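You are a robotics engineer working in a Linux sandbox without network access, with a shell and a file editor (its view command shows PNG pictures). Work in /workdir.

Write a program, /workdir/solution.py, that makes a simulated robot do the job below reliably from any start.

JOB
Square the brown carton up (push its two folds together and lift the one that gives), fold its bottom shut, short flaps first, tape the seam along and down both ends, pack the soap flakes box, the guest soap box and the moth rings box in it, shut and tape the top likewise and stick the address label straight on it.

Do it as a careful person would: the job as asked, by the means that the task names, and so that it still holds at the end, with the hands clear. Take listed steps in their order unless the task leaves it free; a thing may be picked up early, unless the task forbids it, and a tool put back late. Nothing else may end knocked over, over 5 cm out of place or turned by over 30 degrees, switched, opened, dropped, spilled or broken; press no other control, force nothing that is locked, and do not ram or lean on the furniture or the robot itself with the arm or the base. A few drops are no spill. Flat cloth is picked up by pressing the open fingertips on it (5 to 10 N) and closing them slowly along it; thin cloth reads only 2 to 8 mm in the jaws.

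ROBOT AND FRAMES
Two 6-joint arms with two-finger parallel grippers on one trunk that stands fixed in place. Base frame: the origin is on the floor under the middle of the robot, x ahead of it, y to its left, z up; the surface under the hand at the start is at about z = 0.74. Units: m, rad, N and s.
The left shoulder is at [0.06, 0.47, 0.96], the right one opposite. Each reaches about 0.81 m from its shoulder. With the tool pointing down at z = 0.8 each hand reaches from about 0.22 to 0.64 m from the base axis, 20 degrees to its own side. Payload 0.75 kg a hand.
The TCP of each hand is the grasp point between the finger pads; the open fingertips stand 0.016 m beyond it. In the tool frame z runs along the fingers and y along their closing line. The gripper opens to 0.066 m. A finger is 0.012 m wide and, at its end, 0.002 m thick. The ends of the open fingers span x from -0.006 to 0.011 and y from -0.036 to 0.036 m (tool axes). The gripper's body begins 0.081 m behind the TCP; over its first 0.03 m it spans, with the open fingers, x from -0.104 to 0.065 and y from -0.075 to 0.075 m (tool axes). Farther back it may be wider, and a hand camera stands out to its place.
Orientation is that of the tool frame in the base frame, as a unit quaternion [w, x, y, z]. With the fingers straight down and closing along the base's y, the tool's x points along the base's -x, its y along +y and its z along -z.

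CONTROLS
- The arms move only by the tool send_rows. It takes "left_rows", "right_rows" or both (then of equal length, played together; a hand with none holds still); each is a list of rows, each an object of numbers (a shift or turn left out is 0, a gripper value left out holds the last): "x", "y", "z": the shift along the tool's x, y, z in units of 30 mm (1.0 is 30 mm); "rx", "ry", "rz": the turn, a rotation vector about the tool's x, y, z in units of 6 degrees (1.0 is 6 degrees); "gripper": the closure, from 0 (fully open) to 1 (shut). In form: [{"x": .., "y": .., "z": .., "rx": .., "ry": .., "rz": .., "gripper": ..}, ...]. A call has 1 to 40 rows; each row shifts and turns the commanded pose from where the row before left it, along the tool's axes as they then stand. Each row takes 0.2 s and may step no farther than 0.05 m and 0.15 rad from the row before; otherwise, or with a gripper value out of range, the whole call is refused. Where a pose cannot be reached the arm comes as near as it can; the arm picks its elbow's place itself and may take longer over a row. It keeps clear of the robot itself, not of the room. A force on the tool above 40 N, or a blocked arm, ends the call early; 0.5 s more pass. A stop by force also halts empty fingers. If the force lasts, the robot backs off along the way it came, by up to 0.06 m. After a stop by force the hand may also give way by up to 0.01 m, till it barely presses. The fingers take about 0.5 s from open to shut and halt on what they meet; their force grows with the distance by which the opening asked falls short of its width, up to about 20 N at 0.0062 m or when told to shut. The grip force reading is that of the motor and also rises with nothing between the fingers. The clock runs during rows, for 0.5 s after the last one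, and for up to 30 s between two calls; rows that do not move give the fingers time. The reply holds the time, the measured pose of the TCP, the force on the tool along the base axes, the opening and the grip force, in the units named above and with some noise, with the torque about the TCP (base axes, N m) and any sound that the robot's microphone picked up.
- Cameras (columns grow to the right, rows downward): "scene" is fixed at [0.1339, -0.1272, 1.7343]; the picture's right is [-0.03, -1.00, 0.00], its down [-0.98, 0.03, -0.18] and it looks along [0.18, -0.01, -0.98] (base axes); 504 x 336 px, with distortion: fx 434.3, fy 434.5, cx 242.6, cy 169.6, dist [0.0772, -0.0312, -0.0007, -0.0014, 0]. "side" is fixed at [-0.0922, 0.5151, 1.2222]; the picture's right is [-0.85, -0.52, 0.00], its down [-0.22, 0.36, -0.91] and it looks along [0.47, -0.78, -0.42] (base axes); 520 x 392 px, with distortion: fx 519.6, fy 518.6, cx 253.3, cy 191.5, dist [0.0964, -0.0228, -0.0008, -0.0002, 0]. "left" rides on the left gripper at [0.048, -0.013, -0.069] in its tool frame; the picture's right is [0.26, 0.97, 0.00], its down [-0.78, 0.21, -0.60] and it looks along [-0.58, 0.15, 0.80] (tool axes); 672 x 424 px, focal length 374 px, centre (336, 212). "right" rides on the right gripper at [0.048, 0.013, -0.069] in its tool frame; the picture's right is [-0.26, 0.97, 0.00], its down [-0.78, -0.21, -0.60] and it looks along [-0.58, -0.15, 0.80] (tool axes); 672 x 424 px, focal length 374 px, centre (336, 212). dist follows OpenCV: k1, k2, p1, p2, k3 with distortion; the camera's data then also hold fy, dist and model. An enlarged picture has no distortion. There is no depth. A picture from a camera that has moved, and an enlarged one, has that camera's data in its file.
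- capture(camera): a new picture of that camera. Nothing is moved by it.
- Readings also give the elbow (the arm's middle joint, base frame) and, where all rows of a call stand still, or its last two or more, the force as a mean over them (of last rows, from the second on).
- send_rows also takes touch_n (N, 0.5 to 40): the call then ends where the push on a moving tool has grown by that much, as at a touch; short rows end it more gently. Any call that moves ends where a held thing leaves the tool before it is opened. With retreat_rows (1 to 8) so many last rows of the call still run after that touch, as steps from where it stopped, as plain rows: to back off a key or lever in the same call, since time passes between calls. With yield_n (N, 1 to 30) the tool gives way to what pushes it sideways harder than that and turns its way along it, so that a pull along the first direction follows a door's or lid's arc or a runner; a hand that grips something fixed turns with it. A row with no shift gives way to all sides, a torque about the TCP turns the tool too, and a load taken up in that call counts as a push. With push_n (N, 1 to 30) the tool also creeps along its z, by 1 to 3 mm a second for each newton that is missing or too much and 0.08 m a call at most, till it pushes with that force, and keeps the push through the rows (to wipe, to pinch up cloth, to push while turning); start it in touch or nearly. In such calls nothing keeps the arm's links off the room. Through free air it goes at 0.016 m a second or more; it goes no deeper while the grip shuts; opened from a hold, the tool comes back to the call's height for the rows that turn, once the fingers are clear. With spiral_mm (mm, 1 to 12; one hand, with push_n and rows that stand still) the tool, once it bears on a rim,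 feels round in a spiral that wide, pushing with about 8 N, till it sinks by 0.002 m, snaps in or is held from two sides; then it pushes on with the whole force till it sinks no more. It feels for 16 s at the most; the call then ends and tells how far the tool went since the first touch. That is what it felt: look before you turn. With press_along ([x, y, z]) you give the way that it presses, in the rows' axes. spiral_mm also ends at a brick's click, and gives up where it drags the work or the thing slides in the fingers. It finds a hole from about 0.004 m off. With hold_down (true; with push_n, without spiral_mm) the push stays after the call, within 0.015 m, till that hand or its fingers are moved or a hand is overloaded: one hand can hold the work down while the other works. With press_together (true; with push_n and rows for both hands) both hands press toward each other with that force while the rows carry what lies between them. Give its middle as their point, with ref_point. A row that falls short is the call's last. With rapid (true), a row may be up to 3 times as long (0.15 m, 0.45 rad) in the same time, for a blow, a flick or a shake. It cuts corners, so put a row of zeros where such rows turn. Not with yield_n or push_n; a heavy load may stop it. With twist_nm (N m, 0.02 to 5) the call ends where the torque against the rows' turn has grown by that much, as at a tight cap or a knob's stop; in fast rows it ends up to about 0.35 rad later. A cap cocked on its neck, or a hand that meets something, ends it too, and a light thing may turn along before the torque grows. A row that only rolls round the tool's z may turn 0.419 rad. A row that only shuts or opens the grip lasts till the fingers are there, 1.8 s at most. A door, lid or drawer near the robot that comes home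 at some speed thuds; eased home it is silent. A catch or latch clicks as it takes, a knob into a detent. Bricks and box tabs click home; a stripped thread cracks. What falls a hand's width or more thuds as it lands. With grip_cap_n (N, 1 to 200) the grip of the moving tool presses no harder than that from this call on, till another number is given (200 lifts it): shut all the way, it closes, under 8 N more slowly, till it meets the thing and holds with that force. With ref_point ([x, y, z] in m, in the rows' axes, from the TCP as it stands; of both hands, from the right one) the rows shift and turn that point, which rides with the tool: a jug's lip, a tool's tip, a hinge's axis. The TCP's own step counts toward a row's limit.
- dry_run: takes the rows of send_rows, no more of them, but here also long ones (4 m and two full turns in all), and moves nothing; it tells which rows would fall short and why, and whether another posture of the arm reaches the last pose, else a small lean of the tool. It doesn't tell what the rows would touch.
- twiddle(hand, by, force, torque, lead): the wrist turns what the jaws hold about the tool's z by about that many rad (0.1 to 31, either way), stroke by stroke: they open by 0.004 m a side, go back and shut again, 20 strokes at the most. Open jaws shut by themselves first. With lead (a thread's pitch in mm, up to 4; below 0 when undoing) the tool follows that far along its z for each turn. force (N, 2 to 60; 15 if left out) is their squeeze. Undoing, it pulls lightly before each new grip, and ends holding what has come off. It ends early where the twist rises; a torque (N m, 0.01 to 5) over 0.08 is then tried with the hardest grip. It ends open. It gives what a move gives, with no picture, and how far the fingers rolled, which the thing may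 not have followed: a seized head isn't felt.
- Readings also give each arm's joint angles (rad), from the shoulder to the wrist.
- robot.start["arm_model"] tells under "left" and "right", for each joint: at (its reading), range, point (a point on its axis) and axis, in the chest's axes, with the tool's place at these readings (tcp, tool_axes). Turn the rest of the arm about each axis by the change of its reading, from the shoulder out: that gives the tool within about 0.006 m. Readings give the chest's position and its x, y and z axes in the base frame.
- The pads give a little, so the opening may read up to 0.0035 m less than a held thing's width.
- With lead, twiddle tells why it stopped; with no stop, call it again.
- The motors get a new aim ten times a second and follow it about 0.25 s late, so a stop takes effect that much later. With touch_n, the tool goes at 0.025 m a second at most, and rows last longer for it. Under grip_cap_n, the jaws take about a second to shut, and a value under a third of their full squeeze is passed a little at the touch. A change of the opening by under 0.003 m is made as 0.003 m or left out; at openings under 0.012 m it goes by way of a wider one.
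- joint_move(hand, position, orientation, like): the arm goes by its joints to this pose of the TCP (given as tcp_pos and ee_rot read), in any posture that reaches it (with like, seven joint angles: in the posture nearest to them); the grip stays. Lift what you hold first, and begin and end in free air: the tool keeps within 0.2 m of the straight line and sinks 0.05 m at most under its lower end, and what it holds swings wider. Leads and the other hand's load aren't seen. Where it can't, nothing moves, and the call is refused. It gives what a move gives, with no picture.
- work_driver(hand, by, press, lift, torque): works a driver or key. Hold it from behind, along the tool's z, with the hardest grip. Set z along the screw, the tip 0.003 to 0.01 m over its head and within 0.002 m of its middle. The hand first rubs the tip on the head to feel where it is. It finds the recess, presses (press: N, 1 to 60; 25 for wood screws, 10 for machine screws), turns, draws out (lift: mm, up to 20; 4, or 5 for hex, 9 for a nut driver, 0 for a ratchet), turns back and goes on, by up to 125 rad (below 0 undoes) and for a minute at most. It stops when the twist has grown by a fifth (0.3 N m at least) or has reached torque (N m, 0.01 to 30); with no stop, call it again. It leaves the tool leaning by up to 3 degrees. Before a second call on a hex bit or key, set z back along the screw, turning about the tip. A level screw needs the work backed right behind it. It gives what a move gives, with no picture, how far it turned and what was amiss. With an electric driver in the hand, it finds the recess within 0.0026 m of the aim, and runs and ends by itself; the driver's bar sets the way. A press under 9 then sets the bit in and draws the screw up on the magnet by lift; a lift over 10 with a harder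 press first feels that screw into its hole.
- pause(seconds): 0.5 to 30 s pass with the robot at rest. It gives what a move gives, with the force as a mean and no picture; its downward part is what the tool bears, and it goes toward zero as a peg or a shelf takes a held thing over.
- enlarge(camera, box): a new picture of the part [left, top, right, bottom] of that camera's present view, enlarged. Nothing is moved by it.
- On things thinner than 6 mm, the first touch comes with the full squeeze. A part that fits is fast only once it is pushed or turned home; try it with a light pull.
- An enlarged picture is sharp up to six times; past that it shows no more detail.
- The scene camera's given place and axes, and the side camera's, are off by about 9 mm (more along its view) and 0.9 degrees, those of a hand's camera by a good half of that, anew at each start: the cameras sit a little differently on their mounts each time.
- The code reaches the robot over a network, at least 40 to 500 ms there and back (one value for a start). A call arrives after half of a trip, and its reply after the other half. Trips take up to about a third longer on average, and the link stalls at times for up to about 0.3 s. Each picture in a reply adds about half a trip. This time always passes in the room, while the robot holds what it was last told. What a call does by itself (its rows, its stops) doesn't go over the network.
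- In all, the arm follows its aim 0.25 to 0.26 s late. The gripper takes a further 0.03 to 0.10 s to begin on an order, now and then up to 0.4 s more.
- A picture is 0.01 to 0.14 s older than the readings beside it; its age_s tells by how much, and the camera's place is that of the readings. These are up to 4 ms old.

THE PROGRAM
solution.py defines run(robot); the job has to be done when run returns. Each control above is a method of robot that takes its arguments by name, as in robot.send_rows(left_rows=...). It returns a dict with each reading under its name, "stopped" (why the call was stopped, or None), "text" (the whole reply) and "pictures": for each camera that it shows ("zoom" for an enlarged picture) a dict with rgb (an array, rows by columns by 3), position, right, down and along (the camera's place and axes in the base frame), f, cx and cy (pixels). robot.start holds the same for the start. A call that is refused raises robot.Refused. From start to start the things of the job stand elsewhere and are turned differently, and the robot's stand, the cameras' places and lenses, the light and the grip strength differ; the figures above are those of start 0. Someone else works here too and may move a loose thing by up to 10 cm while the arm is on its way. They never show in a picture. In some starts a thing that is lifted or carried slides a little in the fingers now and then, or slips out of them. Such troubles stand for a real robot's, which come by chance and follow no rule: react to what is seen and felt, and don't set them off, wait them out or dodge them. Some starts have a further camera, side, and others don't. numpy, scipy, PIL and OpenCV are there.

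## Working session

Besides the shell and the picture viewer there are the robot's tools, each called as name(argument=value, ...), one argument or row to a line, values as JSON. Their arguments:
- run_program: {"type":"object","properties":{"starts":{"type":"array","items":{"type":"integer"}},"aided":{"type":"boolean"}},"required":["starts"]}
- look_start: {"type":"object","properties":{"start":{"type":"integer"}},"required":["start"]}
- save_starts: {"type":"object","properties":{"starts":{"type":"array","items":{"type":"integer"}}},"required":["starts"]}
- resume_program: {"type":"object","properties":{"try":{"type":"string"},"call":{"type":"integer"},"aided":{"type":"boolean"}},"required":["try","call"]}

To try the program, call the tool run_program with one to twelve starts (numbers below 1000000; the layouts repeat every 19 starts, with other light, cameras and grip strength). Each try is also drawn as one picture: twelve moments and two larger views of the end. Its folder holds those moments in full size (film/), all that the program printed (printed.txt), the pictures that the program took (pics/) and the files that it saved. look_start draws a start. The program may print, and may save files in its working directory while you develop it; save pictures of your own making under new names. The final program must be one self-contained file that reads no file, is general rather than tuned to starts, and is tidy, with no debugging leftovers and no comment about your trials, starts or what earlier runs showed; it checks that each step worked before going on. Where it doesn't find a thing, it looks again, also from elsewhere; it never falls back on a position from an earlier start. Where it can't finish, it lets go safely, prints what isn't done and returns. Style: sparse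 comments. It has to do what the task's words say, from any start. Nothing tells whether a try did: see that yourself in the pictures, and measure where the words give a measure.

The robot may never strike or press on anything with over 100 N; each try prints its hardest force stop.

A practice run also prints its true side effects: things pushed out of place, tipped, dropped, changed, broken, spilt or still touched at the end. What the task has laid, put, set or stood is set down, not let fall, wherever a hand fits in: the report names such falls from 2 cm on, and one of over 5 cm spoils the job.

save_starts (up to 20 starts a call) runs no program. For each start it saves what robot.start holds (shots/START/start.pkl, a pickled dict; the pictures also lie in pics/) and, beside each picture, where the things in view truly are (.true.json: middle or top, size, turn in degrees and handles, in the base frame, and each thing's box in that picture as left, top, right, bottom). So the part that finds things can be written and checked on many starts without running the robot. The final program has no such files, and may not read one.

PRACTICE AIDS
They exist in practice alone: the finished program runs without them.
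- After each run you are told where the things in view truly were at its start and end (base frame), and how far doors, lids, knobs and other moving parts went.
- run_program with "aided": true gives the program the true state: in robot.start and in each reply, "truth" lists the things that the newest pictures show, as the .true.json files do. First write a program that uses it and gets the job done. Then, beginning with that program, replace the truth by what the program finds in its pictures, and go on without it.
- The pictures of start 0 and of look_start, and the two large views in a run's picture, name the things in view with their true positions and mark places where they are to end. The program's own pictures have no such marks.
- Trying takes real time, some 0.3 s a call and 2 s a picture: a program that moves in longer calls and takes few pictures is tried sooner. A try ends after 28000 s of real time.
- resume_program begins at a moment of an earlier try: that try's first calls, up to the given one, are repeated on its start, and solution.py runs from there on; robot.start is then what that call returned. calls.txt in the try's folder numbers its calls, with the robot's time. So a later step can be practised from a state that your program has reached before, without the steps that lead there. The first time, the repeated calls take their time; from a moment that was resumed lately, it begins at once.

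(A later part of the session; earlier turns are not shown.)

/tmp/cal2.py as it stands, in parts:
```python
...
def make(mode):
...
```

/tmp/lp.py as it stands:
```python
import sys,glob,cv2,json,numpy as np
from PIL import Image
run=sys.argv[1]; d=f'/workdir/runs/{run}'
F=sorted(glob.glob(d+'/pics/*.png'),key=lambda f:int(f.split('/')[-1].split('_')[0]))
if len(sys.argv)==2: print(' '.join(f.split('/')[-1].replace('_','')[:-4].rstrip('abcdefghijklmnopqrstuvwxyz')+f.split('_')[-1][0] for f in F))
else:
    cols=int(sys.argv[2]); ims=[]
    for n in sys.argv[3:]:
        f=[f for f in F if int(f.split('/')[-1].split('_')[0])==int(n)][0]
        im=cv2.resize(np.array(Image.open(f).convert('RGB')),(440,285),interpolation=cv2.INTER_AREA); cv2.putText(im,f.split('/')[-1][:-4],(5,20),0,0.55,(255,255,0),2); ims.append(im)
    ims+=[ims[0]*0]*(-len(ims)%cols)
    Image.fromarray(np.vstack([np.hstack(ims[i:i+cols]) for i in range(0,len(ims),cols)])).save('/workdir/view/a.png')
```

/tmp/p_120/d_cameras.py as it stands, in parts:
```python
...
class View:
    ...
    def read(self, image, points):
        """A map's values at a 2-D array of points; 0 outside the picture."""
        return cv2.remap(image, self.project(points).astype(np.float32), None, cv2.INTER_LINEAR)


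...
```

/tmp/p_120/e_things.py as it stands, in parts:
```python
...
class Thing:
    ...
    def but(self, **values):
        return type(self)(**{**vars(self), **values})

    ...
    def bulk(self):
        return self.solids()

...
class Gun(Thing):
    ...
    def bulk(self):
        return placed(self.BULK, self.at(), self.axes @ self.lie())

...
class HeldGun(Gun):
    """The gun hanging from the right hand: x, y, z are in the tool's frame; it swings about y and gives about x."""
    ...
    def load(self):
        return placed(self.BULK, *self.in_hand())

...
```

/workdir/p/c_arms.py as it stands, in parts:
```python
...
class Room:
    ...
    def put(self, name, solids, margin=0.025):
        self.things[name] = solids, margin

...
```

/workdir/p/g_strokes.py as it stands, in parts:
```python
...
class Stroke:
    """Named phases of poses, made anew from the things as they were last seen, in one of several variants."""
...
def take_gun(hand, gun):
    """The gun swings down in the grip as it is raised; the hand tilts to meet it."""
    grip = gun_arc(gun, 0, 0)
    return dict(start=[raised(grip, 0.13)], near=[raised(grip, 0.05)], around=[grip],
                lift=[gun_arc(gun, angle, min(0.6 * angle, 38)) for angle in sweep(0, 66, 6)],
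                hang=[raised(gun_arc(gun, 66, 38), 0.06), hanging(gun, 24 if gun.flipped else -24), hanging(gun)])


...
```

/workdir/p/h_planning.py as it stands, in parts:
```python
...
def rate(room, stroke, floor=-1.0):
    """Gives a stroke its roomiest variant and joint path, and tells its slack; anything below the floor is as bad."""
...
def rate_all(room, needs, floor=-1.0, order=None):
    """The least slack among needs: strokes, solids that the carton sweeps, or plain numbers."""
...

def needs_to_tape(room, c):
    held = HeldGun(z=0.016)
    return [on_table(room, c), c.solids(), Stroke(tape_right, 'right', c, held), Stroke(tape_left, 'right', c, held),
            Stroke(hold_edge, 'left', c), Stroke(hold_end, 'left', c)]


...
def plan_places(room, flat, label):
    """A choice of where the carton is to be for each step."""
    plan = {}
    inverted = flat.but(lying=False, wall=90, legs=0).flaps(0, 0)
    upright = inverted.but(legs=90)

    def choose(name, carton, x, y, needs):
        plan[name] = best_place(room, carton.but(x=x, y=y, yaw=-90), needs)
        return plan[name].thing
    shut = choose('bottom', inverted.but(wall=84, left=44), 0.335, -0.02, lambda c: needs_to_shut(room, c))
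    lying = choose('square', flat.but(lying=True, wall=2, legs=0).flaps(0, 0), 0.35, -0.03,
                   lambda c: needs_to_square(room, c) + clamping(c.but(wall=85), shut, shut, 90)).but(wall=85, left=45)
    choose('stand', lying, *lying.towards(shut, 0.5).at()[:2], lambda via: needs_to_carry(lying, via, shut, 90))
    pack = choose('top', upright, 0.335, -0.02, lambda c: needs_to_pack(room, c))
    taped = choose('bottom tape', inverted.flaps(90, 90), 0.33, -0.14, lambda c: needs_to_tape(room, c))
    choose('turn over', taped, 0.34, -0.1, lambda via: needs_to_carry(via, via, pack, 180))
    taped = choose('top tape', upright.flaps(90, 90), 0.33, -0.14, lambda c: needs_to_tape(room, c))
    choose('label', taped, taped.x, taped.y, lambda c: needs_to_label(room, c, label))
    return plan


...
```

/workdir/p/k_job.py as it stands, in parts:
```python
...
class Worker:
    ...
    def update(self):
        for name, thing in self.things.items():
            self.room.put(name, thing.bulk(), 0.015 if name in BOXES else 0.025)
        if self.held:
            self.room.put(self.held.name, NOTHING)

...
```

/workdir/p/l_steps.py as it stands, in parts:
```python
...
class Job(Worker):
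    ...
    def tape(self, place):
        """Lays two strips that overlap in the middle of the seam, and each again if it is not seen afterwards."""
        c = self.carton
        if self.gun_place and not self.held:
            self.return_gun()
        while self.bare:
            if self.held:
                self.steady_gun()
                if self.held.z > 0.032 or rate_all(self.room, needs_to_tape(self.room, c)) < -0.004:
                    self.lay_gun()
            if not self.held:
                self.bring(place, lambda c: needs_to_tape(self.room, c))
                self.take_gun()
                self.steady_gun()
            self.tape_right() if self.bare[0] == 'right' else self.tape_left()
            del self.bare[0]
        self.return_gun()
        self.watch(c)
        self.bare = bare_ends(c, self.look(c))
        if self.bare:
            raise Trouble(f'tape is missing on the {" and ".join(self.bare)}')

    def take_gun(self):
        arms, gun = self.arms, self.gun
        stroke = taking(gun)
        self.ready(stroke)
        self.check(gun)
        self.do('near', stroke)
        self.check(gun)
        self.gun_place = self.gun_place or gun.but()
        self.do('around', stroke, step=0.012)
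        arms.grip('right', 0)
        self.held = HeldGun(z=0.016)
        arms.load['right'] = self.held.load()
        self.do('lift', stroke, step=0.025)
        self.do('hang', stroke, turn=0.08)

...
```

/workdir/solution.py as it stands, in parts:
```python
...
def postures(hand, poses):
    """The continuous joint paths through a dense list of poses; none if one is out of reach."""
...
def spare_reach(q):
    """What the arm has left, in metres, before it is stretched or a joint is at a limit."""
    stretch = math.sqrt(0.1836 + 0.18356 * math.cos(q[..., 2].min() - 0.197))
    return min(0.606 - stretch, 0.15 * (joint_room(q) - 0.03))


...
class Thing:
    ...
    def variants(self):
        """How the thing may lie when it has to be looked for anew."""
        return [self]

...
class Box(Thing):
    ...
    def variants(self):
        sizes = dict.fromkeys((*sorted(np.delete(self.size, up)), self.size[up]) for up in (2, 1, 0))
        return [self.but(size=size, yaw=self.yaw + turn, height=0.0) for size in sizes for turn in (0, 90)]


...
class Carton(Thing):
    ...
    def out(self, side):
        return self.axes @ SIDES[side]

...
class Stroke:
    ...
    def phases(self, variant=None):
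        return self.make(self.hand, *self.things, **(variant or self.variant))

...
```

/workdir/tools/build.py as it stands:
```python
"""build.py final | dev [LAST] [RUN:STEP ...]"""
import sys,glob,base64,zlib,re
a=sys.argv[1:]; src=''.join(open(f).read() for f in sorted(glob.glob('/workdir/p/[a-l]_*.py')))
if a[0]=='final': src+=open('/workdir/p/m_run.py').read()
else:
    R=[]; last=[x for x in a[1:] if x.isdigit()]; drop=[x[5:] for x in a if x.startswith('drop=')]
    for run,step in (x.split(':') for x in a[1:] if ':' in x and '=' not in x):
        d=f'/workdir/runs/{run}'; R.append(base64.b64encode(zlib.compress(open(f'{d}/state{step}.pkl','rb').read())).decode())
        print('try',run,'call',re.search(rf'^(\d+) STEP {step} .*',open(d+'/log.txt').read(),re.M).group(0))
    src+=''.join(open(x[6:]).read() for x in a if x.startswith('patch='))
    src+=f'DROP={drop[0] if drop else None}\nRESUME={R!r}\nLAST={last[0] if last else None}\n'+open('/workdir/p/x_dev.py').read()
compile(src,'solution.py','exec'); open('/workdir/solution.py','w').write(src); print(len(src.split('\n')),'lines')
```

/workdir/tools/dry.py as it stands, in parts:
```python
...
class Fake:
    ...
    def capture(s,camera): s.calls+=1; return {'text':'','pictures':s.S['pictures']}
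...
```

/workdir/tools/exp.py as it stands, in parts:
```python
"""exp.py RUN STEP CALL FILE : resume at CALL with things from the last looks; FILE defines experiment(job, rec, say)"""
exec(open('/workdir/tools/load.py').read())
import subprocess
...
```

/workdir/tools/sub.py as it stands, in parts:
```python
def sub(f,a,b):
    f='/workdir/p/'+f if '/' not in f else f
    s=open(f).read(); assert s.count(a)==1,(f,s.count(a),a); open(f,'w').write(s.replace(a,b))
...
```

```bash
cd /workdir && cp keep/final_132.py solution.py && cat tools/load.py | head -40; grep -E "GUN|READY tape|READY hold_e|STEP" runs/133_start172/log.txt | cut -c1-170; grep "LOOK.* carton" runs/133_start172/log.txt | tail -4 | cut -c1-170; sed -n 545,571p solution.py
```

```text
import pickle,glob,json,sys,time
from PIL import Image
exec(''.join(open(f).read() for f in sorted(glob.glob('/workdir/p/[a-j]_*.py'))))
np.set_printoptions(precision=3,suppress=True,linewidth=200)
def pic_files(d): return sorted((f for f in glob.glob(f'{d}/pics/*.png') if not f.split('/')[-1].startswith('000_')),key=lambda f:int(f.split('/')[-1].split('_')[0]))
def load_view(f,shot,fix):
    n,name,given,shape=shot[:4]
    p=json.load(open(f[:-3]+'json')); p['rgb']=np.array(Image.open(f).convert('RGB'))
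    return View(name,p,given,fix[name],shape,None)
def load_survey(s):
    d=sorted(glob.glob(f'/workdir/runs/*_start{s}/survey.pkl'))[-1][:-11]; shots,fix,cloud,truth=pickle.load(open(d+'/survey.pkl','rb'))
    V=[load_view(f,x,fix) for f,x in zip(pic_files(d),shots)]
    for n in fix:
        w=table_tint([v for v in V if v.name==n])
        for v in V:
            if v.name==n: v.white=w
    return V,fix,cloud,truth
def sheet(ims,cols,out='/workdir/view/a.png',scale=1):
    h=max(i.shape[0] for i in ims); w=max(i.shape[1] for i in ims); M=np.zeros((h*-(-len(ims)//cols),w*cols,3),np.uint8)
    for k,i in enumerate(ims):
        if i.ndim==2: i=np.dstack([i]*3)
        M[k//cols*h:k//cols*h+i.shape[0],k%cols*w:k%cols*w+i.shape[1]]=i
    Image.fromarray(cv2.resize(M,None,fx=scale,fy=scale,interpolation=cv2.INTER_AREA)).save(out)
def draw(view,*things,colour=(0,255,0)):
    im=view.rgb.copy()
    for t in things:
        e=Edges(t,view,0.006)
        for p,sil in zip(view.project(e.points),e.outer): cv2.circle(im,tuple(int(round(a)) for a in p),0,colour if sil else (255,255,0),-1)
    return im
def load_things(s):
    T,leaflet,edges,fix=pickle.load(open(f'/workdir/shots/{s}/things.pkl','rb'))
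    return {n:globals()[c](**v) for n,(c,v) in T.items()},leaflet,edges,fix
def make_room(s):
    exec(open('/workdir/tools/dry.py').read(),D:={})
    things,leaflet,edges,fix=load_things(s); arms=Arms(D['Fake'](globals(),s)); room=Room(arms)
    for h in HANDS: arms.offset[h]=fix[h][6:]
    room.near_edge,room.left_edge=edges; room.put('leaflet',leaflet)
    for n in('label feeder','tape gun'): room.put(n,things[n].bulk())
    return room,things
exec(''.join(open(f).read() for f in sorted(glob.glob('/workdir/p/[k-l]_*.py'))))
0 STEP 0 find the things clock 0 real 0 MB 91
84 STEP 1 stand the boxes aside clock 164 real 142 MB 399
150 STEP 2 square the carton up clock 274 real 250 MB 399
206 STEP 3 stand it on its head clock 374 real 362 MB 399
228 STEP 4 fold the bottom shut clock 420 real 410 MB 399
294 STEP 5 tape the bottom clock 560 real 569 MB 399
328 GUN#27 1.4,0.0,18.1 swing 4.0 share 0.46 | T 
330 READY hold_end left {'sign': 1} 15
339 READY tape_right right {} 7
359 GUN#31 1.7,0.0,18.8 swing 3.6 share 0.41 | T 
361 READY hold_edge left {'sign': 1} 8
367 READY tape_left right {'lean': 13} 2
385 GUN#34 1.4,0.0,20.1 swing 3.4 share 0.45 | T 
353 LOOK#30 carton 336,-157,-91.4 w91 n87 r90 f86 l90 -> 335,-152,-91.6 w90 n89 r90 f89 l90 share 0.84 slr | T - w?/? F? R? B? L?
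364 LOOK#32 carton 335,-153,-91.6 w90 n93 r90 f92 l92 -> 335,-156,-91.6 w90 n88 r90 f92 l92 share 0.76 sl | T - w?/? F? R? B? L?
379 LOOK#33 carton 335,-156,-91.6 w90 n88 r90 f92 l92 -> 335,-156,-91.7 w90 n88 r90 f94 l92 share 0.84 slr | T - w?/? F? R? B? L?
401 LOOK#36 carton 335,-156,-91.7 w90 n88 r90 f94 l92 -> 336,-155,-91.5 w90 n88 r91 f92 l92 share 0.94 slr | T - w?/? F? R? B? L?
        path = np.array(path)
        singular = np.abs(path[:, 4] - arms.offset[hand][4]) < 0.15
        awkward = singular[1:] | singular[:-1]
        for by_joints, group in itertools.groupby(range(1, len(path)), key=lambda i: awkward[i - 1]):
            part = path[list(group)]
            stops = part[::-8][::-1]
            if not (all(arms.swing(hand, q) for q in stops) if by_joints else arms.follow({hand: part})):
                if by_joints and again and not len(arms.load[hand]):
                    return self.travel(hand, goal, again=False)
                raise Trouble(f'the {hand} hand was stopped on its way')
        if np.abs(arms.joints(hand) - goal).max() > 0.1 and not arms.swing(hand, goal):
            raise Trouble(f'the {hand} hand did not arrive')

    def slack(self, hand, q, tool, without=()):
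        """How much room a joint path has to spare, in metres: to obstacles and, scaled, to joint limits."""
        solids, margins = self.obstacles((*without, 'table', 'platform'))
        read = q - self.arms.offset[hand]
        gap, own = self.clearance(hand, q, tool, solids)
        platform = gaps(arm_shape(hand, read, tool[:BODY_PARTS + FINGER_PARTS])[:, 2:], PLATFORM).min()
        table = corners(arm_shape(hand, q, tool[:BODY_PARTS]))[..., 2].min() - TABLE
        return min((gap - margins + 0.015).min(), own.min(), 1.5 * (platform - 0.0055), table, spare_reach(read))

    def spare(self, solids, without=()):
        others, margins = self.obstacles((*without, 'table'))
        return (gaps(solids[None], others) - margins + 0.015).min()
```

```bash
cd /workdir && cat tools/sub.py | head -30; cat > /tmp/sens.py <<'E'
exec(open('/workdir/tools/load.py').read())
import io
G=globals()
class U(pickle.Unpickler):
    def persistent_load(s,k): return None if k=='*' else G[k]
job,i,n=U(open('/workdir/runs/133_start172/state6.pkl','rb')).load()
room,c=job.room,job.carton
job.held=HeldGun(z=0.016); job.update()
print('plan',vars(job.plan['bottom tape'].thing), job.plan['bottom tape'].slack)
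for dx,dyaw in((0,0),(-0.01,-5),(-0.02,-8),(0,-8)):
    k=c.but(x=c.x+dx,yaw=c.yaw+dyaw); room.put('carton',k.bulk())
    N=needs_to_tape(room,k); print('carton',dx,dyaw,'needs %.0f'%(1000*rate_all(room,N)),[round(1000*s.slack) for s in N[2:]])
    for z in(0.016,0.024,0.031):
        print('  z',z,[ (sw,)+tuple(round(1000*rate(room,Stroke(m,'right',k,HeldGun(z=z,swing=sw),enough=0.004))) for m in(tape_right,tape_left)) for sw in(-11,-6,0,6,11)])
E
OMP_NUM_THREADS=1 python /tmp/sens.py 2>&1 | tail -22 | cut -c1-220
```

```text
def sub(f,a,b):
    f='/workdir/p/'+f if '/' not in f else f
    s=open(f).read(); assert s.count(a)==1,(f,s.count(a),a); open(f,'w').write(s.replace(a,b))
def between(f,a,z,b):
    """replaces from a up to (not including) z; z=None: to the end"""
    f='/workdir/p/'+f if '/' not in f else f
    s=open(f).read(); assert s.count(a)==1,(f,s.count(a),a); i=s.index(a); j=len(s) if z is None else s.index(z,i+1); open(f,'w').write(s[:i]+b+s[j:])
plan {'yaw': np.float64(-90.0), 'x': np.float64(0.339), 'y': np.float64(-0.15600000000000003), 'z': np.float64(0.7375929271706206), 'lying': False, 'wall': 90, 'legs': 0, 'left': 90, 'right': 90, 'near': 90, 'far': 90} 0
carton 0 0 needs 3 [11, 7, 9, 15]
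  z 0.016 [(-11, 4, 3), (-6, 4, 3), (0, 4, 2), (6, 4, 2), (11, -3, 0)]
  z 0.024 [(-11, 4, 3), (-6, 4, 3), (0, 4, 2), (6, 4, 1), (11, -7, -1000)]
  z 0.031 [(-11, 4, 3), (-6, 4, 2), (0, 4, 2), (6, 1, -1000), (11, -10, -1000)]
carton -0.01 -5 needs -16 [12, 7, 7, 15]
  z 0.016 [(-11, 4, 3), (-6, 4, 3), (0, 4, 2), (6, 4, 2), (11, 0, 1)]
  z 0.024 [(-11, 4, 3), (-6, 4, 3), (0, 4, 2), (6, 4, 2), (11, -3, 1)]
  z 0.031 [(-11, 4, 3), (-6, 4, 2), (0, 4, 2), (6, 2, 1), (11, -7, -1000)]
carton -0.02 -8 needs -31 [14, 7, 6, 15]
  z 0.016 [(-11, 4, 3), (-6, 4, 3), (0, 4, 3), (6, 4, 2), (11, 0, 2)]
  z 0.024 [(-11, 4, 3), (-6, 4, 3), (0, 4, 2), (6, 4, 2), (11, -4, 2)]
  z 0.031 [(-11, 4, 3), (-6, 4, 3), (0, 4, 2), (6, 1, 2), (11, -7, 1)]
carton 0 -8 needs -11 [14, 7, 12, 15]
  z 0.016 [(-11, 4, 3), (-6, 4, 3), (0, 4, 2), (6, 4, 1), (11, 3, 1)]
  z 0.024 [(-11, 4, 3), (-6, 4, 2), (0, 4, 2), (6, 4, 1), (11, -1, -1000)]
  z 0.031 [(-11, 4, 3), (-6, 4, 2), (0, 4, 1), (6, 4, 1), (11, -4, -1000)]
```

```bash
cd /workdir && cat > /tmp/sens2.py <<'E'
exec(open('/tmp/sens.py').read().split("for dx,dyaw")[0])
for z,sw in((0.016,0),(0.024,11),(0.031,6)):
    s=Stroke(tape_left,'right',c,HeldGun(z=z,swing=sw),enough=0.004)
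    for v in s.make.variants[::2]:
        ph=s.phases(v); out=[]
        for name,poses in ph.items():
            Q=[postures('right',[p]) for p in poses]
            out.append(name+':'+('X'*sum(not len(q) for q in Q) or '%.0f'%(1000*min(max(spare_reach(q-room.arms.offset['right']) for q in qs) for qs in Q))))
        print(z,sw,v,' '.join(out))
E
OMP_NUM_THREADS=1 python /tmp/sens2.py 2>&1 | tail -9 | cut -c1-200; grep -n "def spare_reach" -A8 solution.py; cat runs/1[0-3]?_start*/log.txt | grep -E "READY tape_(left|right)" | awk '{print $3, int($NF/3)*3}' | sort -k1,1 -k2,2n | uniq -c; cat runs/1[0-3]?_start*/log.txt | grep "GUN#" | awk '{split($3,a,","); print int(a[3]/4)*4, int($5/4)*4}' | sort -k1,1n -k2,2n | uniq -c | tr '\n' ';'
```

```text
0.016 0 {'lean': 6} start:56 near:X press:X wall:XXXXXXXXX edge:X land:32 top:32 away:37
0.016 0 {'lean': 11} start:56 near:5 press:X wall:XXX edge:4 land:32 top:32 away:37
0.016 0 {'lean': 16} start:56 near:31 press:28 wall:28 edge:18 land:32 top:32 away:37
0.024 11 {'lean': 6} start:24 near:X press:X wall:XXXXXXXXX edge:XXX land:9 top:9 away:8
0.024 11 {'lean': 11} start:24 near:X press:X wall:XXXXXXXXX edge:XXX land:9 top:9 away:8
0.024 11 {'lean': 16} start:24 near:9 press:7 wall:7 edge:XX land:9 top:9 away:8
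0.031 6 {'lean': 6} start:33 near:X press:X wall:XXXXXXXXX edge:XX land:13 top:13 away:15
0.031 6 {'lean': 11} start:33 near:X press:X wall:XXXXXXXXX edge:XX land:13 top:13 away:15
0.031 6 {'lean': 16} start:33 near:14 press:11 wall:11 edge:X land:13 top:13 away:15
260:def spare_reach(q):
261-    """What the arm has left, in metres, before it is stretched or a joint is at a limit."""
262-    stretch = math.sqrt(0.1836 + 0.18356 * math.cos(q[..., 2].min() - 0.197))
263-    return min(0.606 - stretch, 0.15 * (joint_room(q) - 0.03))
264-
265-
266-def hand_shape(hand, width):
267-    y = SIDE[hand] * 0.013
268-    parts = [block((-0.033, -0.035, -0.225), (0.03, 0.035, -0.1)),
      8 tape_left 0
     20 tape_left 3
      1 tape_right -6
      1 tape_right 0
      2 tape_right 6
      9 tape_right 9
      6 tape_right 12
     15 tape_right 15
      1 12 -8;     10 12 -4;     16 12 0;      3 12 4;      3 12 8;      1 12 20;     12 16 -4;     22 16 0;      8 16 4;      1 16 8;      1 16 16;      1 20 -20;      3 20 -4;      7 20 0;      2 20 4;      2 24 -4;      2 24 0;      1 24 4;      1 28 0;      3 36 -4;      2 44 0;
```

```bash
cd /workdir && python /tmp/lp.py 132_start163 | tr ' ' '\n' | awk '{n=$0+0; if(n>=370&&n<=835) printf "%s ",$0}'; echo; awk '$1>=520 && $1<=580' runs/132_start163/calls.txt | tr '\n' ';' | sed 's/ s send_rows/ R/g; s/ s pause/ P/g; s/ s enlarge/ E/g; s/ s capture/ C/g' | cut -c1-1500
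```

```text
374z 375l 376r 379z 380l 381r 385z 386l 387r 395z 396r 403z 404r 407z 408l 409r 413z 415z 417z 418l 420z 421l 423z 424l 428z 432z 433l 437z 438l 439r 445z 446r 450z 451l 452r 459z 460r 465z 467z 469z 470l 472z 473l 475z 476l 480z 484z 485l 489z 490l 491r 497z 498l 499r 503z 504l 505r 512z 513r 521z 522r 526z 527l 528r 541z 542l 543r 546z 547l 548r 551z 552l 553r 562z 563r 569z 570r 573z 574l 575r 579z 580l 581r 602z 603l 607z 609z 611z 612l 614z 615l 617z 618l 622z 626z 627l 631z 632l 633r 639z 640l 641r 645z 646l 650z 652z 654z 655l 657z 658l 660z 661l 666z 669z 670l 674z 675l 676r 680z 681l 682r 690z 691r 696z 697l 698r 711z 712l 713r 716z 717r 720z 721r 730z 731r 734z 735l 736r 740z 741l 742r 762z 763l 765r 770z 772z 774z 775l 777z 778l 780z 781l 785z 788z 789l 793z 794l 795r 798z 799l 800r 804z 805l 806r 822z 823l 824r 828z 829l 830r 833z 834l 835r 
520 839.7 E;521 839.8 C;522 847.8 R;523 848.8 P;524 848.9 E;525 849.0 C;526 849.1 C;527 850.8 R;528 853.7 R;529 854.8 P;530 854.8 E;531 854.9 C;532 855.0 C;533 857.8 R;534 860.5 R;535 862.7 R;536 869.0 R;537 873.6 R;538 874.9 R;539 876.1 R;540 877.2 R;541 878.4 R;542 879.6 R;543 880.7 R;544 881.9 R;545 883.0 R;546 884.2 R;547 885.3 R;548 887.5 R;549 892.0 R;550 894.8 R;551 895.9 P;552 895.9 E;553 896.0 C;554 900.9 R;555 903.3 R;556 904.3 P;557 904.4 E;558 905.5 P;559 905.6 E;560 906.7 P;561 906.7 E;562 906.8 C;563 907.9 P;564 908.0 E;565 908.1 C;566 909.2 P;567 909.3 E;568 909.4 C;569 910.6 R;570 911.8 R;571 912.8 P;572 912.9 E;573 918.3 R;574 919.4 P;575 919.4 E;576 919.5 C;577 924.8 R;578 925.8 P;579 926.9 P;580 926.9 E;
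```

```bash
cd /workdir && python /tmp/lp.py 132_start163 4 395 396 403 404 573 574 579 580 602 603 639 640 740 741 762 763 804 805 822 823; grep -l "tape does not hold" runs/1[0-3]?_start*/printed.txt | tr '\n' ' '
```

```text
runs/100_start90/printed.txt runs/116_start133/printed.txt runs/132_start163/printed.txt 
```

View /workdir/view/a.png

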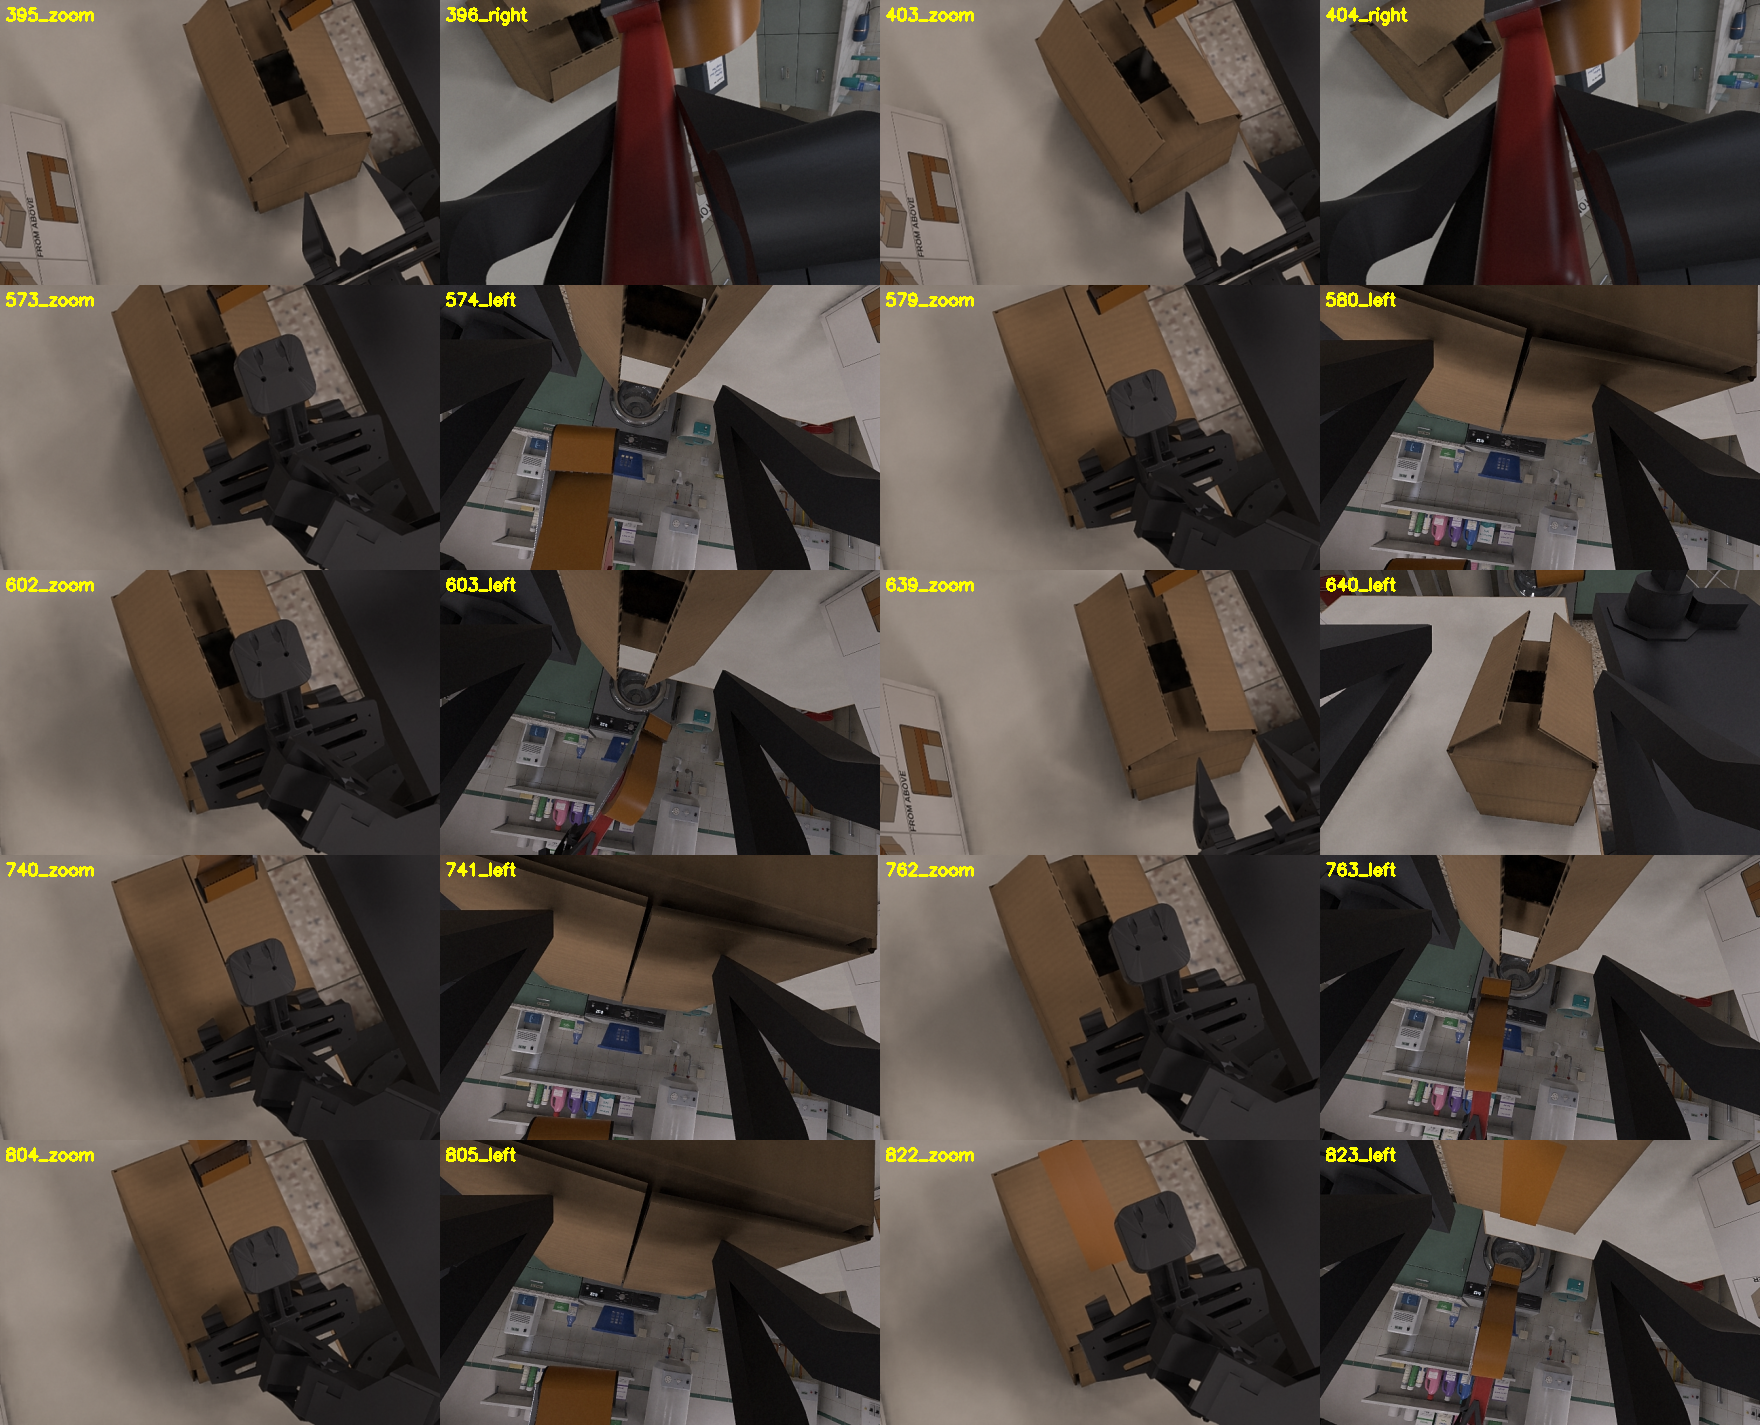

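```bash
cd /workdir && grep -l "def needs_to_tape" p/* && python - <<'E'
import glob
exec(open('tools/sub.py').read())
f=[x for x in glob.glob('/workdir/p/*.py') if 'def needs_to_tape' in open(x).read()][0]
sub(f,"def needs_to_tape(room, c):\n    held = HeldGun(z=0.016)\n","def needs_to_tape(room, c, held=None):\n    held = held or HeldGun(z=0.016)\n")
f=[x for x in glob.glob('/workdir/p/*.py') if 'def take_gun(self)' in open(x).read()][0]
sub(f,"rate_all(self.room, needs_to_tape(self.room, c)) < -0.004","rate_all(self.room, needs_to_tape(self.room, c, self.held)) < -0.004")
E
python tools/build.py dev 6
```

```text
p/h_planning.py
2840 lines
```

run_program(
  starts=[163],
  aided=true,
)

```text
start 163: the program ran to its end; ended at 728 s after 453 calls; force stops 0; side effects: none; picture: runs/134_start163/film.png
truly, at the start (base frame, m): soap flakes box middle [0.45, 0.187, 0.77], turned -127.0 degrees; brown carton inside top [0.426, 0.011, 0.818], turned -83.0 degrees; guest soap box middle [0.391, 0.293, 0.76], turned 154.0 degrees; moth rings box middle [0.321, 0.185, 0.771], turned -93.0 degrees; address label middle [0.608, 0.225, 0.815], turned -94.0 degrees; label feeder middle [0.634, 0.224, 0.777], turned -94.0 degrees; brown carton front bottom flap middle [0.382, 0.006, 0.742], turned to 0.0 degrees (shut 90.0, open 0.0); brown carton left bottom flap middle [0.383, 0.036, 0.748], turned to 0.0 degrees (shut 90.0, open 0.0); brown carton back bottom flap middle [0.4, -0.143, 0.751], turned to 0.0 degrees (shut 90.0, open 0.0); brown carton right bottom flap middle [0.407, -0.172, 0.744], turned to -0.0 degrees (shut 90.0, open 0.0); brown carton left wall middle [0.465, 0.046, 0.748], turned to 2.0 degrees (shut 90.0, open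 0.0); brown carton back wall middle [0.486, -0.133, 0.751], turned to 178.0 degrees (shut 90.0, open 0.0); brown carton left top flap middle [0.547, 0.056, 0.748], turned to 0.0 degrees (shut 90.0, open 0.0); brown carton right wall middle [0.489, -0.163, 0.744], turned to 2.0 degrees (shut 90.0, open 0.0); brown carton front top flap middle [0.554, 0.026, 0.742], turned to 0.0 degrees (shut 90.0, open 0.0); brown carton back top flap middle [0.572, -0.123, 0.751], turned to 0.0 degrees (shut 90.0, open 0.0)
truly, at the end (base frame, m): brown carton middle [0.267, -0.167, 0.864], turned -97.0 degrees; soap flakes box middle [0.478, 0.443, 0.77], turned -89.0 degrees; brown carton inside top [0.343, -0.176, 0.906], turned -97.0 degrees; guest soap box middle [0.43, 0.345, 0.76], turned -180.0 degrees; moth rings box middle [0.362, 0.443, 0.771], turned 180.0 degrees; address label middle [0.608, 0.225, 0.815], turned -94.0 degrees; brown carton right bottom flap middle [0.335, -0.244, 0.908], turned to 90.0 degrees (shut 90.0, open 0.0); brown carton left bottom flap middle [0.351, -0.108, 0.908], turned to 90.0 degrees (shut 90.0, open 0.0); brown carton right wall middle [0.331, -0.282, 0.864], turned to 89.8 degrees (shut 90.0, open 0.0); brown carton left wall middle [0.355, -0.07, 0.864], turned to 89.8 degrees (shut 90.0, open 0.0); brown carton front bottom flap middle [0.304, -0.171, 0.912], turned to 90.3 degrees (shut 90.0, open 0.0); brown carton back bottom flap middle [0.381, -0.18, 0.912], turned to 90.3 degrees (shut 90.0, open 0.0); brown carton back wall middle [0.419, -0.185, 0.864], turned to 90.2 degrees (shut 90.0, open 0.0); brown carton right top flap middle [0.33, -0.282, 0.782], turned to 0.0 degrees (shut 90.0, open 0.0); brown carton left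 top flap middle [0.355, -0.07, 0.782], turned to -0.0 degrees (shut 90.0, open 0.0); brown carton back top flap middle [0.419, -0.185, 0.778], turned to 0.3 degrees (shut 90.0, open 0.0)
truly, parts that move: brown carton front bottom flap turns from 90 (shut) to 0 (open) degrees: 0 at the start, -7 to 90.3 on the way, 90.3 at the end; brown carton left bottom flap turns from 90 (shut) to 0 (open) degrees: 0 at the start, 0 to 90 on the way, 90 at the end; brown carton back bottom flap turns from 90 (shut) to 0 (open) degrees: 0 at the start, -3 to 90.3 on the way, 90.3 at the end; brown carton right bottom flap turns from 90 (shut) to 0 (open) degrees: -0 at the start, -0 to 94.4 on the way, 90 at the end; brown carton left wall turns from 90 (shut) to 0 (open) degrees: 2 at the start, 2 to 89.9 on the way, 89.8 at the end; brown carton back wall turns from 90 (shut) to 0 (open) degrees: 178 at the start, 90.1 to 178 on the way, 90.2 at the end; brown carton left top flap turns from 90 (shut) to 0 (open) degrees: 0 at the start, 0 to 0 on the way, -0 at the end; brown carton right wall turns from 90 (shut) to 0 (open) degrees: 2 at the start, 2 to 89.9 on the way, 89.8 at the end
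141 park_box.near Try 1 of 10: the soap flakes box is not to be seen.
finished | call 453 real 879 MB 389
```

```bash
cd /workdir && ls runs | tail -3 && grep -E "GUN|READY tape|READY hold_e|tape_right\.|NOTE" runs/134_start163/log.txt | cut -c1-170; python tools/build.py final && diff solution.py keep/final_132.py
```

```text
132_start174
133_start172
134_start163
141 NOTE park_box.near Try 1 of 10: the soap flakes box is not to be seen.
377 GUN#31 -0.1,0.0,15.0 swing -0.1 share 0.53 | T (array([-0., -4.,  1.]), -4.2)
379 READY hold_end left {'sign': 1} 15
388 READY tape_right right {} 12
389    tape_right.near send_ R[7, 0, 0] w21.8
390    tape_right.press send_ R[1, -2, 7] w22.8 heard: rip
391    tape_right.top send_ R[1, -3, 5] w22.8 heard: rip, rip, rip, rip
392    tape_right.edge send_ R[-2, 3, -2] w23.0
393    tape_right.edge send_ R[5, -5, -7] w23.0
394    tape_right.edge send_ R[5, -6, -8] w23.0
395    tape_right.edge send_ R[6, -6, -7] w23.0
396    tape_right.edge send_ R[5, -6, -7] w23.0
397    tape_right.edge send_ R[6, -11, -6] w23.0 heard: rip
398    tape_right.edge send_ R[4, -14, -7] w23.0
399    tape_right.edge send_ R[1, -10, -2] w23.0 heard: rip
400    tape_right.away send_ R[-2, 1, -9] w23.0 heard: snap
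411 GUN#35 0.2,0.0,14.0 swing -0.8 share 0.38 | T (array([-1., -4.,  2.]), -3.7)
413 READY hold_edge left {'sign': 1} 15
419 READY tape_left right {'lean': 13} 2
437 GUN#38 -0.7,0.0,16.8 swing 1.8 share 0.38 | T (array([-2., -5.,  5.]), -0.5)
2730 lines
1774,1775c1774,1775
< def needs_to_tape(room, c, held=None):
<     held = held or HeldGun(z=0.016)
---
> def needs_to_tape(room, c):
>     held = HeldGun(z=0.016)
2467c2467
<                 if self.held.z > 0.032 or rate_all(self.room, needs_to_tape(self.room, c, self.held)) < -0.004:
---
>                 if self.held.z > 0.032 or rate_all(self.room, needs_to_tape(self.room, c)) < -0.004:
```

```bash
cd /workdir && cp solution.py keep/final_135.py && grep -n "class Gun" -A30 solution.py | head -44 && awk '$1>=676 && $1<=760' runs/132_start163/calls.txt | sed 's/ s send_rows/ R/g; s/ s pause/ P/g; s/ s enlarge/ E/g; s/ s capture/ C/g' | awk '{printf "%s%s ",$1,$3}'; cat > solution.py <<'E'
def run(robot):
    r = robot.start
    print({k: r.get(k) for k in ('right_tcp_pos', 'right_ee_rot', 'right_wrist_force', 'right_width', 'left_wrist_force')})
    print([l for l in r['text'].split('\n') if l.startswith('heard')])
    seen = {}
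    for cam in ('scene', 'right', 'left'):
        for t in robot.capture(camera=cam).get('truth', []):
            seen[t['name']] = t
    for n in ('red tape gun', 'brown carton', 'brown carton inside', 'brown carton front bottom flap', 'brown carton back bottom flap'):
        print(n, {k: v for k, v in seen.get(n, {}).items() if k not in ('name', 'box')})
E
```

```text
911:class Gun(Thing):
912-    """Its origin is the middle of the handle; x points ahead, and the roller lies toward -y.
913-
914-    After a fall it may be flipped over, or stand on its roll, pitched down onto its nose.
915-    """
916-    name, colours, flipped, pitch = 'tape gun', [RED] + [ORANGE] * 6 + [RED] * 4, False, 0
917-    HANDLE, ROLL, ROLLER = solid(0 * Z, (0.0643, 0.0096, 0.0143)), vec(0.1238, 0.0275, 0), vec(0.229, -0.035, 0)
918-    SHAPE = joined([HANDLE, disc(ROLL, 0.052, 0.024, 6), disc(ROLL, 0.0355, 0.025, 4)])
919-    BULK = joined([HANDLE, disc(ROLL, 0.052, 0.029, 4), solid(vec(0.187, -0.021, 0), (0.057, 0.014, 0.029), rot(Z, -18))])
920-    PLATE_AND_STRIP = joined([block((0.045, -0.026, -0.029), (0.17, 0.043, -0.026)),
921-                              solid(vec(0.19, -0.002, -0.028), (0.05, 0.025, 0.002), rot(Z, -30)),
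922-                              solid(vec(0.195, 0.015, 0), (0.045, 0.002, 0.025), rot(Z, -55))])
923-
924-    @property
925-    def height(self):
926-        return 0.052 - (self.lie() @ self.ROLL)[2] if self.pitch else 0.021 if self.flipped else 0.029
927-
928-    @property
929-    def doubts(self):
930-        return dict(PLACE, pitch=5) if self.pitch else PLACE
931-
932-    def lie(self):
933-        return rot(Y, self.pitch) @ rot(X, -90) if self.pitch else rot(Y, -3.5) @ rot(X, 180) if self.flipped else np.eye(3)
934-
935-    def shape(self):
936-        return placed(self.SHAPE, 0 * Z, self.lie())
937-
938-    def bulk(self):
939-        return placed(self.BULK, self.at(), self.axes @ self.lie())
940-
941-    def roll_top(self):
676E 677C 678R 679P 680E 681C 682C 683R 684R 685P 686E 687C 688C 689R 690R 691R 692R 693R 694R 695R 696R 697R 698R 699R 700R 701R 702R 703R 704R 705R 706R 707P 708E 709C 710C 711R 712R 713R 714P 715E 716P 717E 718P 719E 720C 721P 722E 723C 724P 725E 726C 727R 728R 729P 730E 731R 732P 733E 734C 735R 736P 737P 738E 739C 740C 741R 742P 743E 744C 745C 746R 747R 748P 749E 750C 751C 752R 753R 754R 755R 756R 757R 758R 759R 760R 
```

resume_program(
  try="132_start163",
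  call=535,
  aided=true,
)

```text
start 163: the program ran to its end; ended at 863 s after 3 calls; force stops 0; side effects: parcel back bottom is still touched; parcel front bottom is still touched; parcel gun is still touched; picture: runs/135_start163/film.png
truly, at the start (base frame, m): soap flakes box middle [0.45, 0.187, 0.77], turned -127.0 degrees; brown carton inside top [0.426, 0.011, 0.818], turned -83.0 degrees; guest soap box middle [0.391, 0.293, 0.76], turned 154.0 degrees; moth rings box middle [0.321, 0.185, 0.771], turned -93.0 degrees; address label middle [0.608, 0.225, 0.815], turned -94.0 degrees; label feeder middle [0.634, 0.224, 0.777], turned -94.0 degrees; brown carton front bottom flap middle [0.382, 0.006, 0.742], turned to 0.0 degrees (shut 90.0, open 0.0); brown carton left bottom flap middle [0.383, 0.036, 0.748], turned to 0.0 degrees (shut 90.0, open 0.0); brown carton back bottom flap middle [0.4, -0.143, 0.751], turned to 0.0 degrees (shut 90.0, open 0.0); brown carton right bottom flap middle [0.407, -0.172, 0.744], turned to -0.0 degrees (shut 90.0, open 0.0); brown carton left wall middle [0.465, 0.046, 0.748], turned to 2.0 degrees (shut 90.0, open 0.0); brown carton back wall middle [0.486, -0.133, 0.751], turned to 178.0 degrees (shut 90.0, open 0.0); brown carton left top flap middle [0.547, 0.056, 0.748], turned to 0.0 degrees (shut 90.0, open 0.0); brown carton right wall middle [0.489, -0.163, 0.744], turned to 2.0 degrees (shut 90.0, open 0.0); brown carton front top flap middle [0.554, 0.026, 0.742], turned to 0.0 degrees (shut 90.0, open 0.0); brown carton back top flap middle [0.572, -0.123, 0.751], turned to 0.0 degrees (shut 90.0, open 0.0)
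truly, at the end (base frame, m): soap flakes box middle [0.469, 0.445, 0.77], turned -90.0 degrees; brown carton inside top [0.343, -0.167, 0.906], turned -93.0 degrees; guest soap box middle [0.346, 0.421, 0.76], turned 90.0 degrees; moth rings box middle [0.519, 0.32, 0.771], turned -135.0 degrees; address label middle [0.608, 0.225, 0.815], turned -94.0 degrees; brown carton left bottom flap middle [0.346, -0.098, 0.908], turned to 89.7 degrees (shut 90.0, open 0.0); brown carton left wall middle [0.348, -0.06, 0.864], turned to 89.9 degrees (shut 90.0, open 0.0); brown carton back bottom flap middle [0.381, -0.168, 0.912], turned to 90.0 degrees (shut 90.0, open 0.0); brown carton front bottom flap middle [0.304, -0.165, 0.912], turned to 90.0 degrees (shut 90.0, open 0.0); red tape gun middle [0.36, -0.227, 1.065], turned 64.0 degrees; brown carton back wall middle [0.42, -0.17, 0.864], turned to 90.1 degrees (shut 90.0, open 0.0); brown carton left top flap middle [0.348, -0.06, 0.782], turned to -0.0 degrees (shut 90.0, open 0.0); brown carton right bottom flap middle [0.34, -0.235, 0.908], turned to 89.7 degrees (shut 90.0, open 0.0); brown carton back top flap middle [0.419, -0.17, 0.778], turned to 0.3 degrees (shut 90.0, open 0.0); brown carton front top flap middle [0.267, -0.163, 0.778], turned to 0.7 degrees (shut 90.0, open 0.0); brown carton right wall middle [0.338, -0.273, 0.864], turned to 89.9 degrees (shut 90.0, open 0.0)
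truly, parts that move: brown carton front bottom flap turns from 90 (shut) to 0 (open) degrees: 0 at the start, -6.6 to 90.3 on the way, 90 at the end; brown carton left bottom flap turns from 90 (shut) to 0 (open) degrees: 0 at the start, 0 to 90 on the way, 89.7 at the end; brown carton back bottom flap turns from 90 (shut) to 0 (open) degrees: 0 at the start, -4.7 to 90 on the way, 90 at the end; brown carton right bottom flap turns from 90 (shut) to 0 (open) degrees: -0 at the start, -0 to 93.9 on the way, 89.7 at the end; brown carton left wall turns from 90 (shut) to 0 (open) degrees: 2 at the start, 2 to 90.1 on the way, 89.9 at the end; brown carton back wall turns from 90 (shut) to 0 (open) degrees: 178 at the start, 90 to 178 on the way, 90.1 at the end; brown carton left top flap turns from 90 (shut) to 0 (open) degrees: 0 at the start, 0 to 0 on the way, -0 at the end; brown carton right wall turns from 90 (shut) to 0 (open) degrees: 2 at the start, 2 to 90.1 on the way, 89.9 at the end
{'right_tcp_pos': [0.3283, -0.2992, 1.1151], 'right_ee_rot': [0.199, 0.09, 0.931, 0.291], 'right_wrist_force': [0.5, -1.5, 5.6], 'right_width': 0.0218, 'left_wrist_force': [1.1, -0.9, 11.0]}
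[]
red tape gun {'centre': [0.36, -0.227, 1.065], 'size': [0.307, 0.125, 0.058], 'yaw': 64.0, 'tilt': 78, 'foot_top_z': [0.906, 1.223], 'handles': [[0.332, -0.298, 1.122]]}
brown carton {}
brown carton inside {'top': [0.343, -0.167, 0.906], 'size': [0.198, 0.138], 'yaw': -93.0}
brown carton front bottom flap {'centre': [0.304, -0.165, 0.912], 'handles': [[0.335, -0.132, 0.912]], 'moves': 'turns', 'axis': [0.05, 1.0, 0.0], 'pivot': [0.266, -0.163, 0.912], 'now': 90.0, 'shut_open': [90.0, 0.0]}
brown carton back bottom flap {'centre': [0.381, -0.168, 0.912], 'handles': [[0.35, -0.201, 0.912]], 'moves': 'turns', 'axis': [-0.05, -1.0, 0.0], 'pivot': [0.42, -0.17, 0.912], 'now': 90.0, 'shut_open': [90.0, 0.0]}
```

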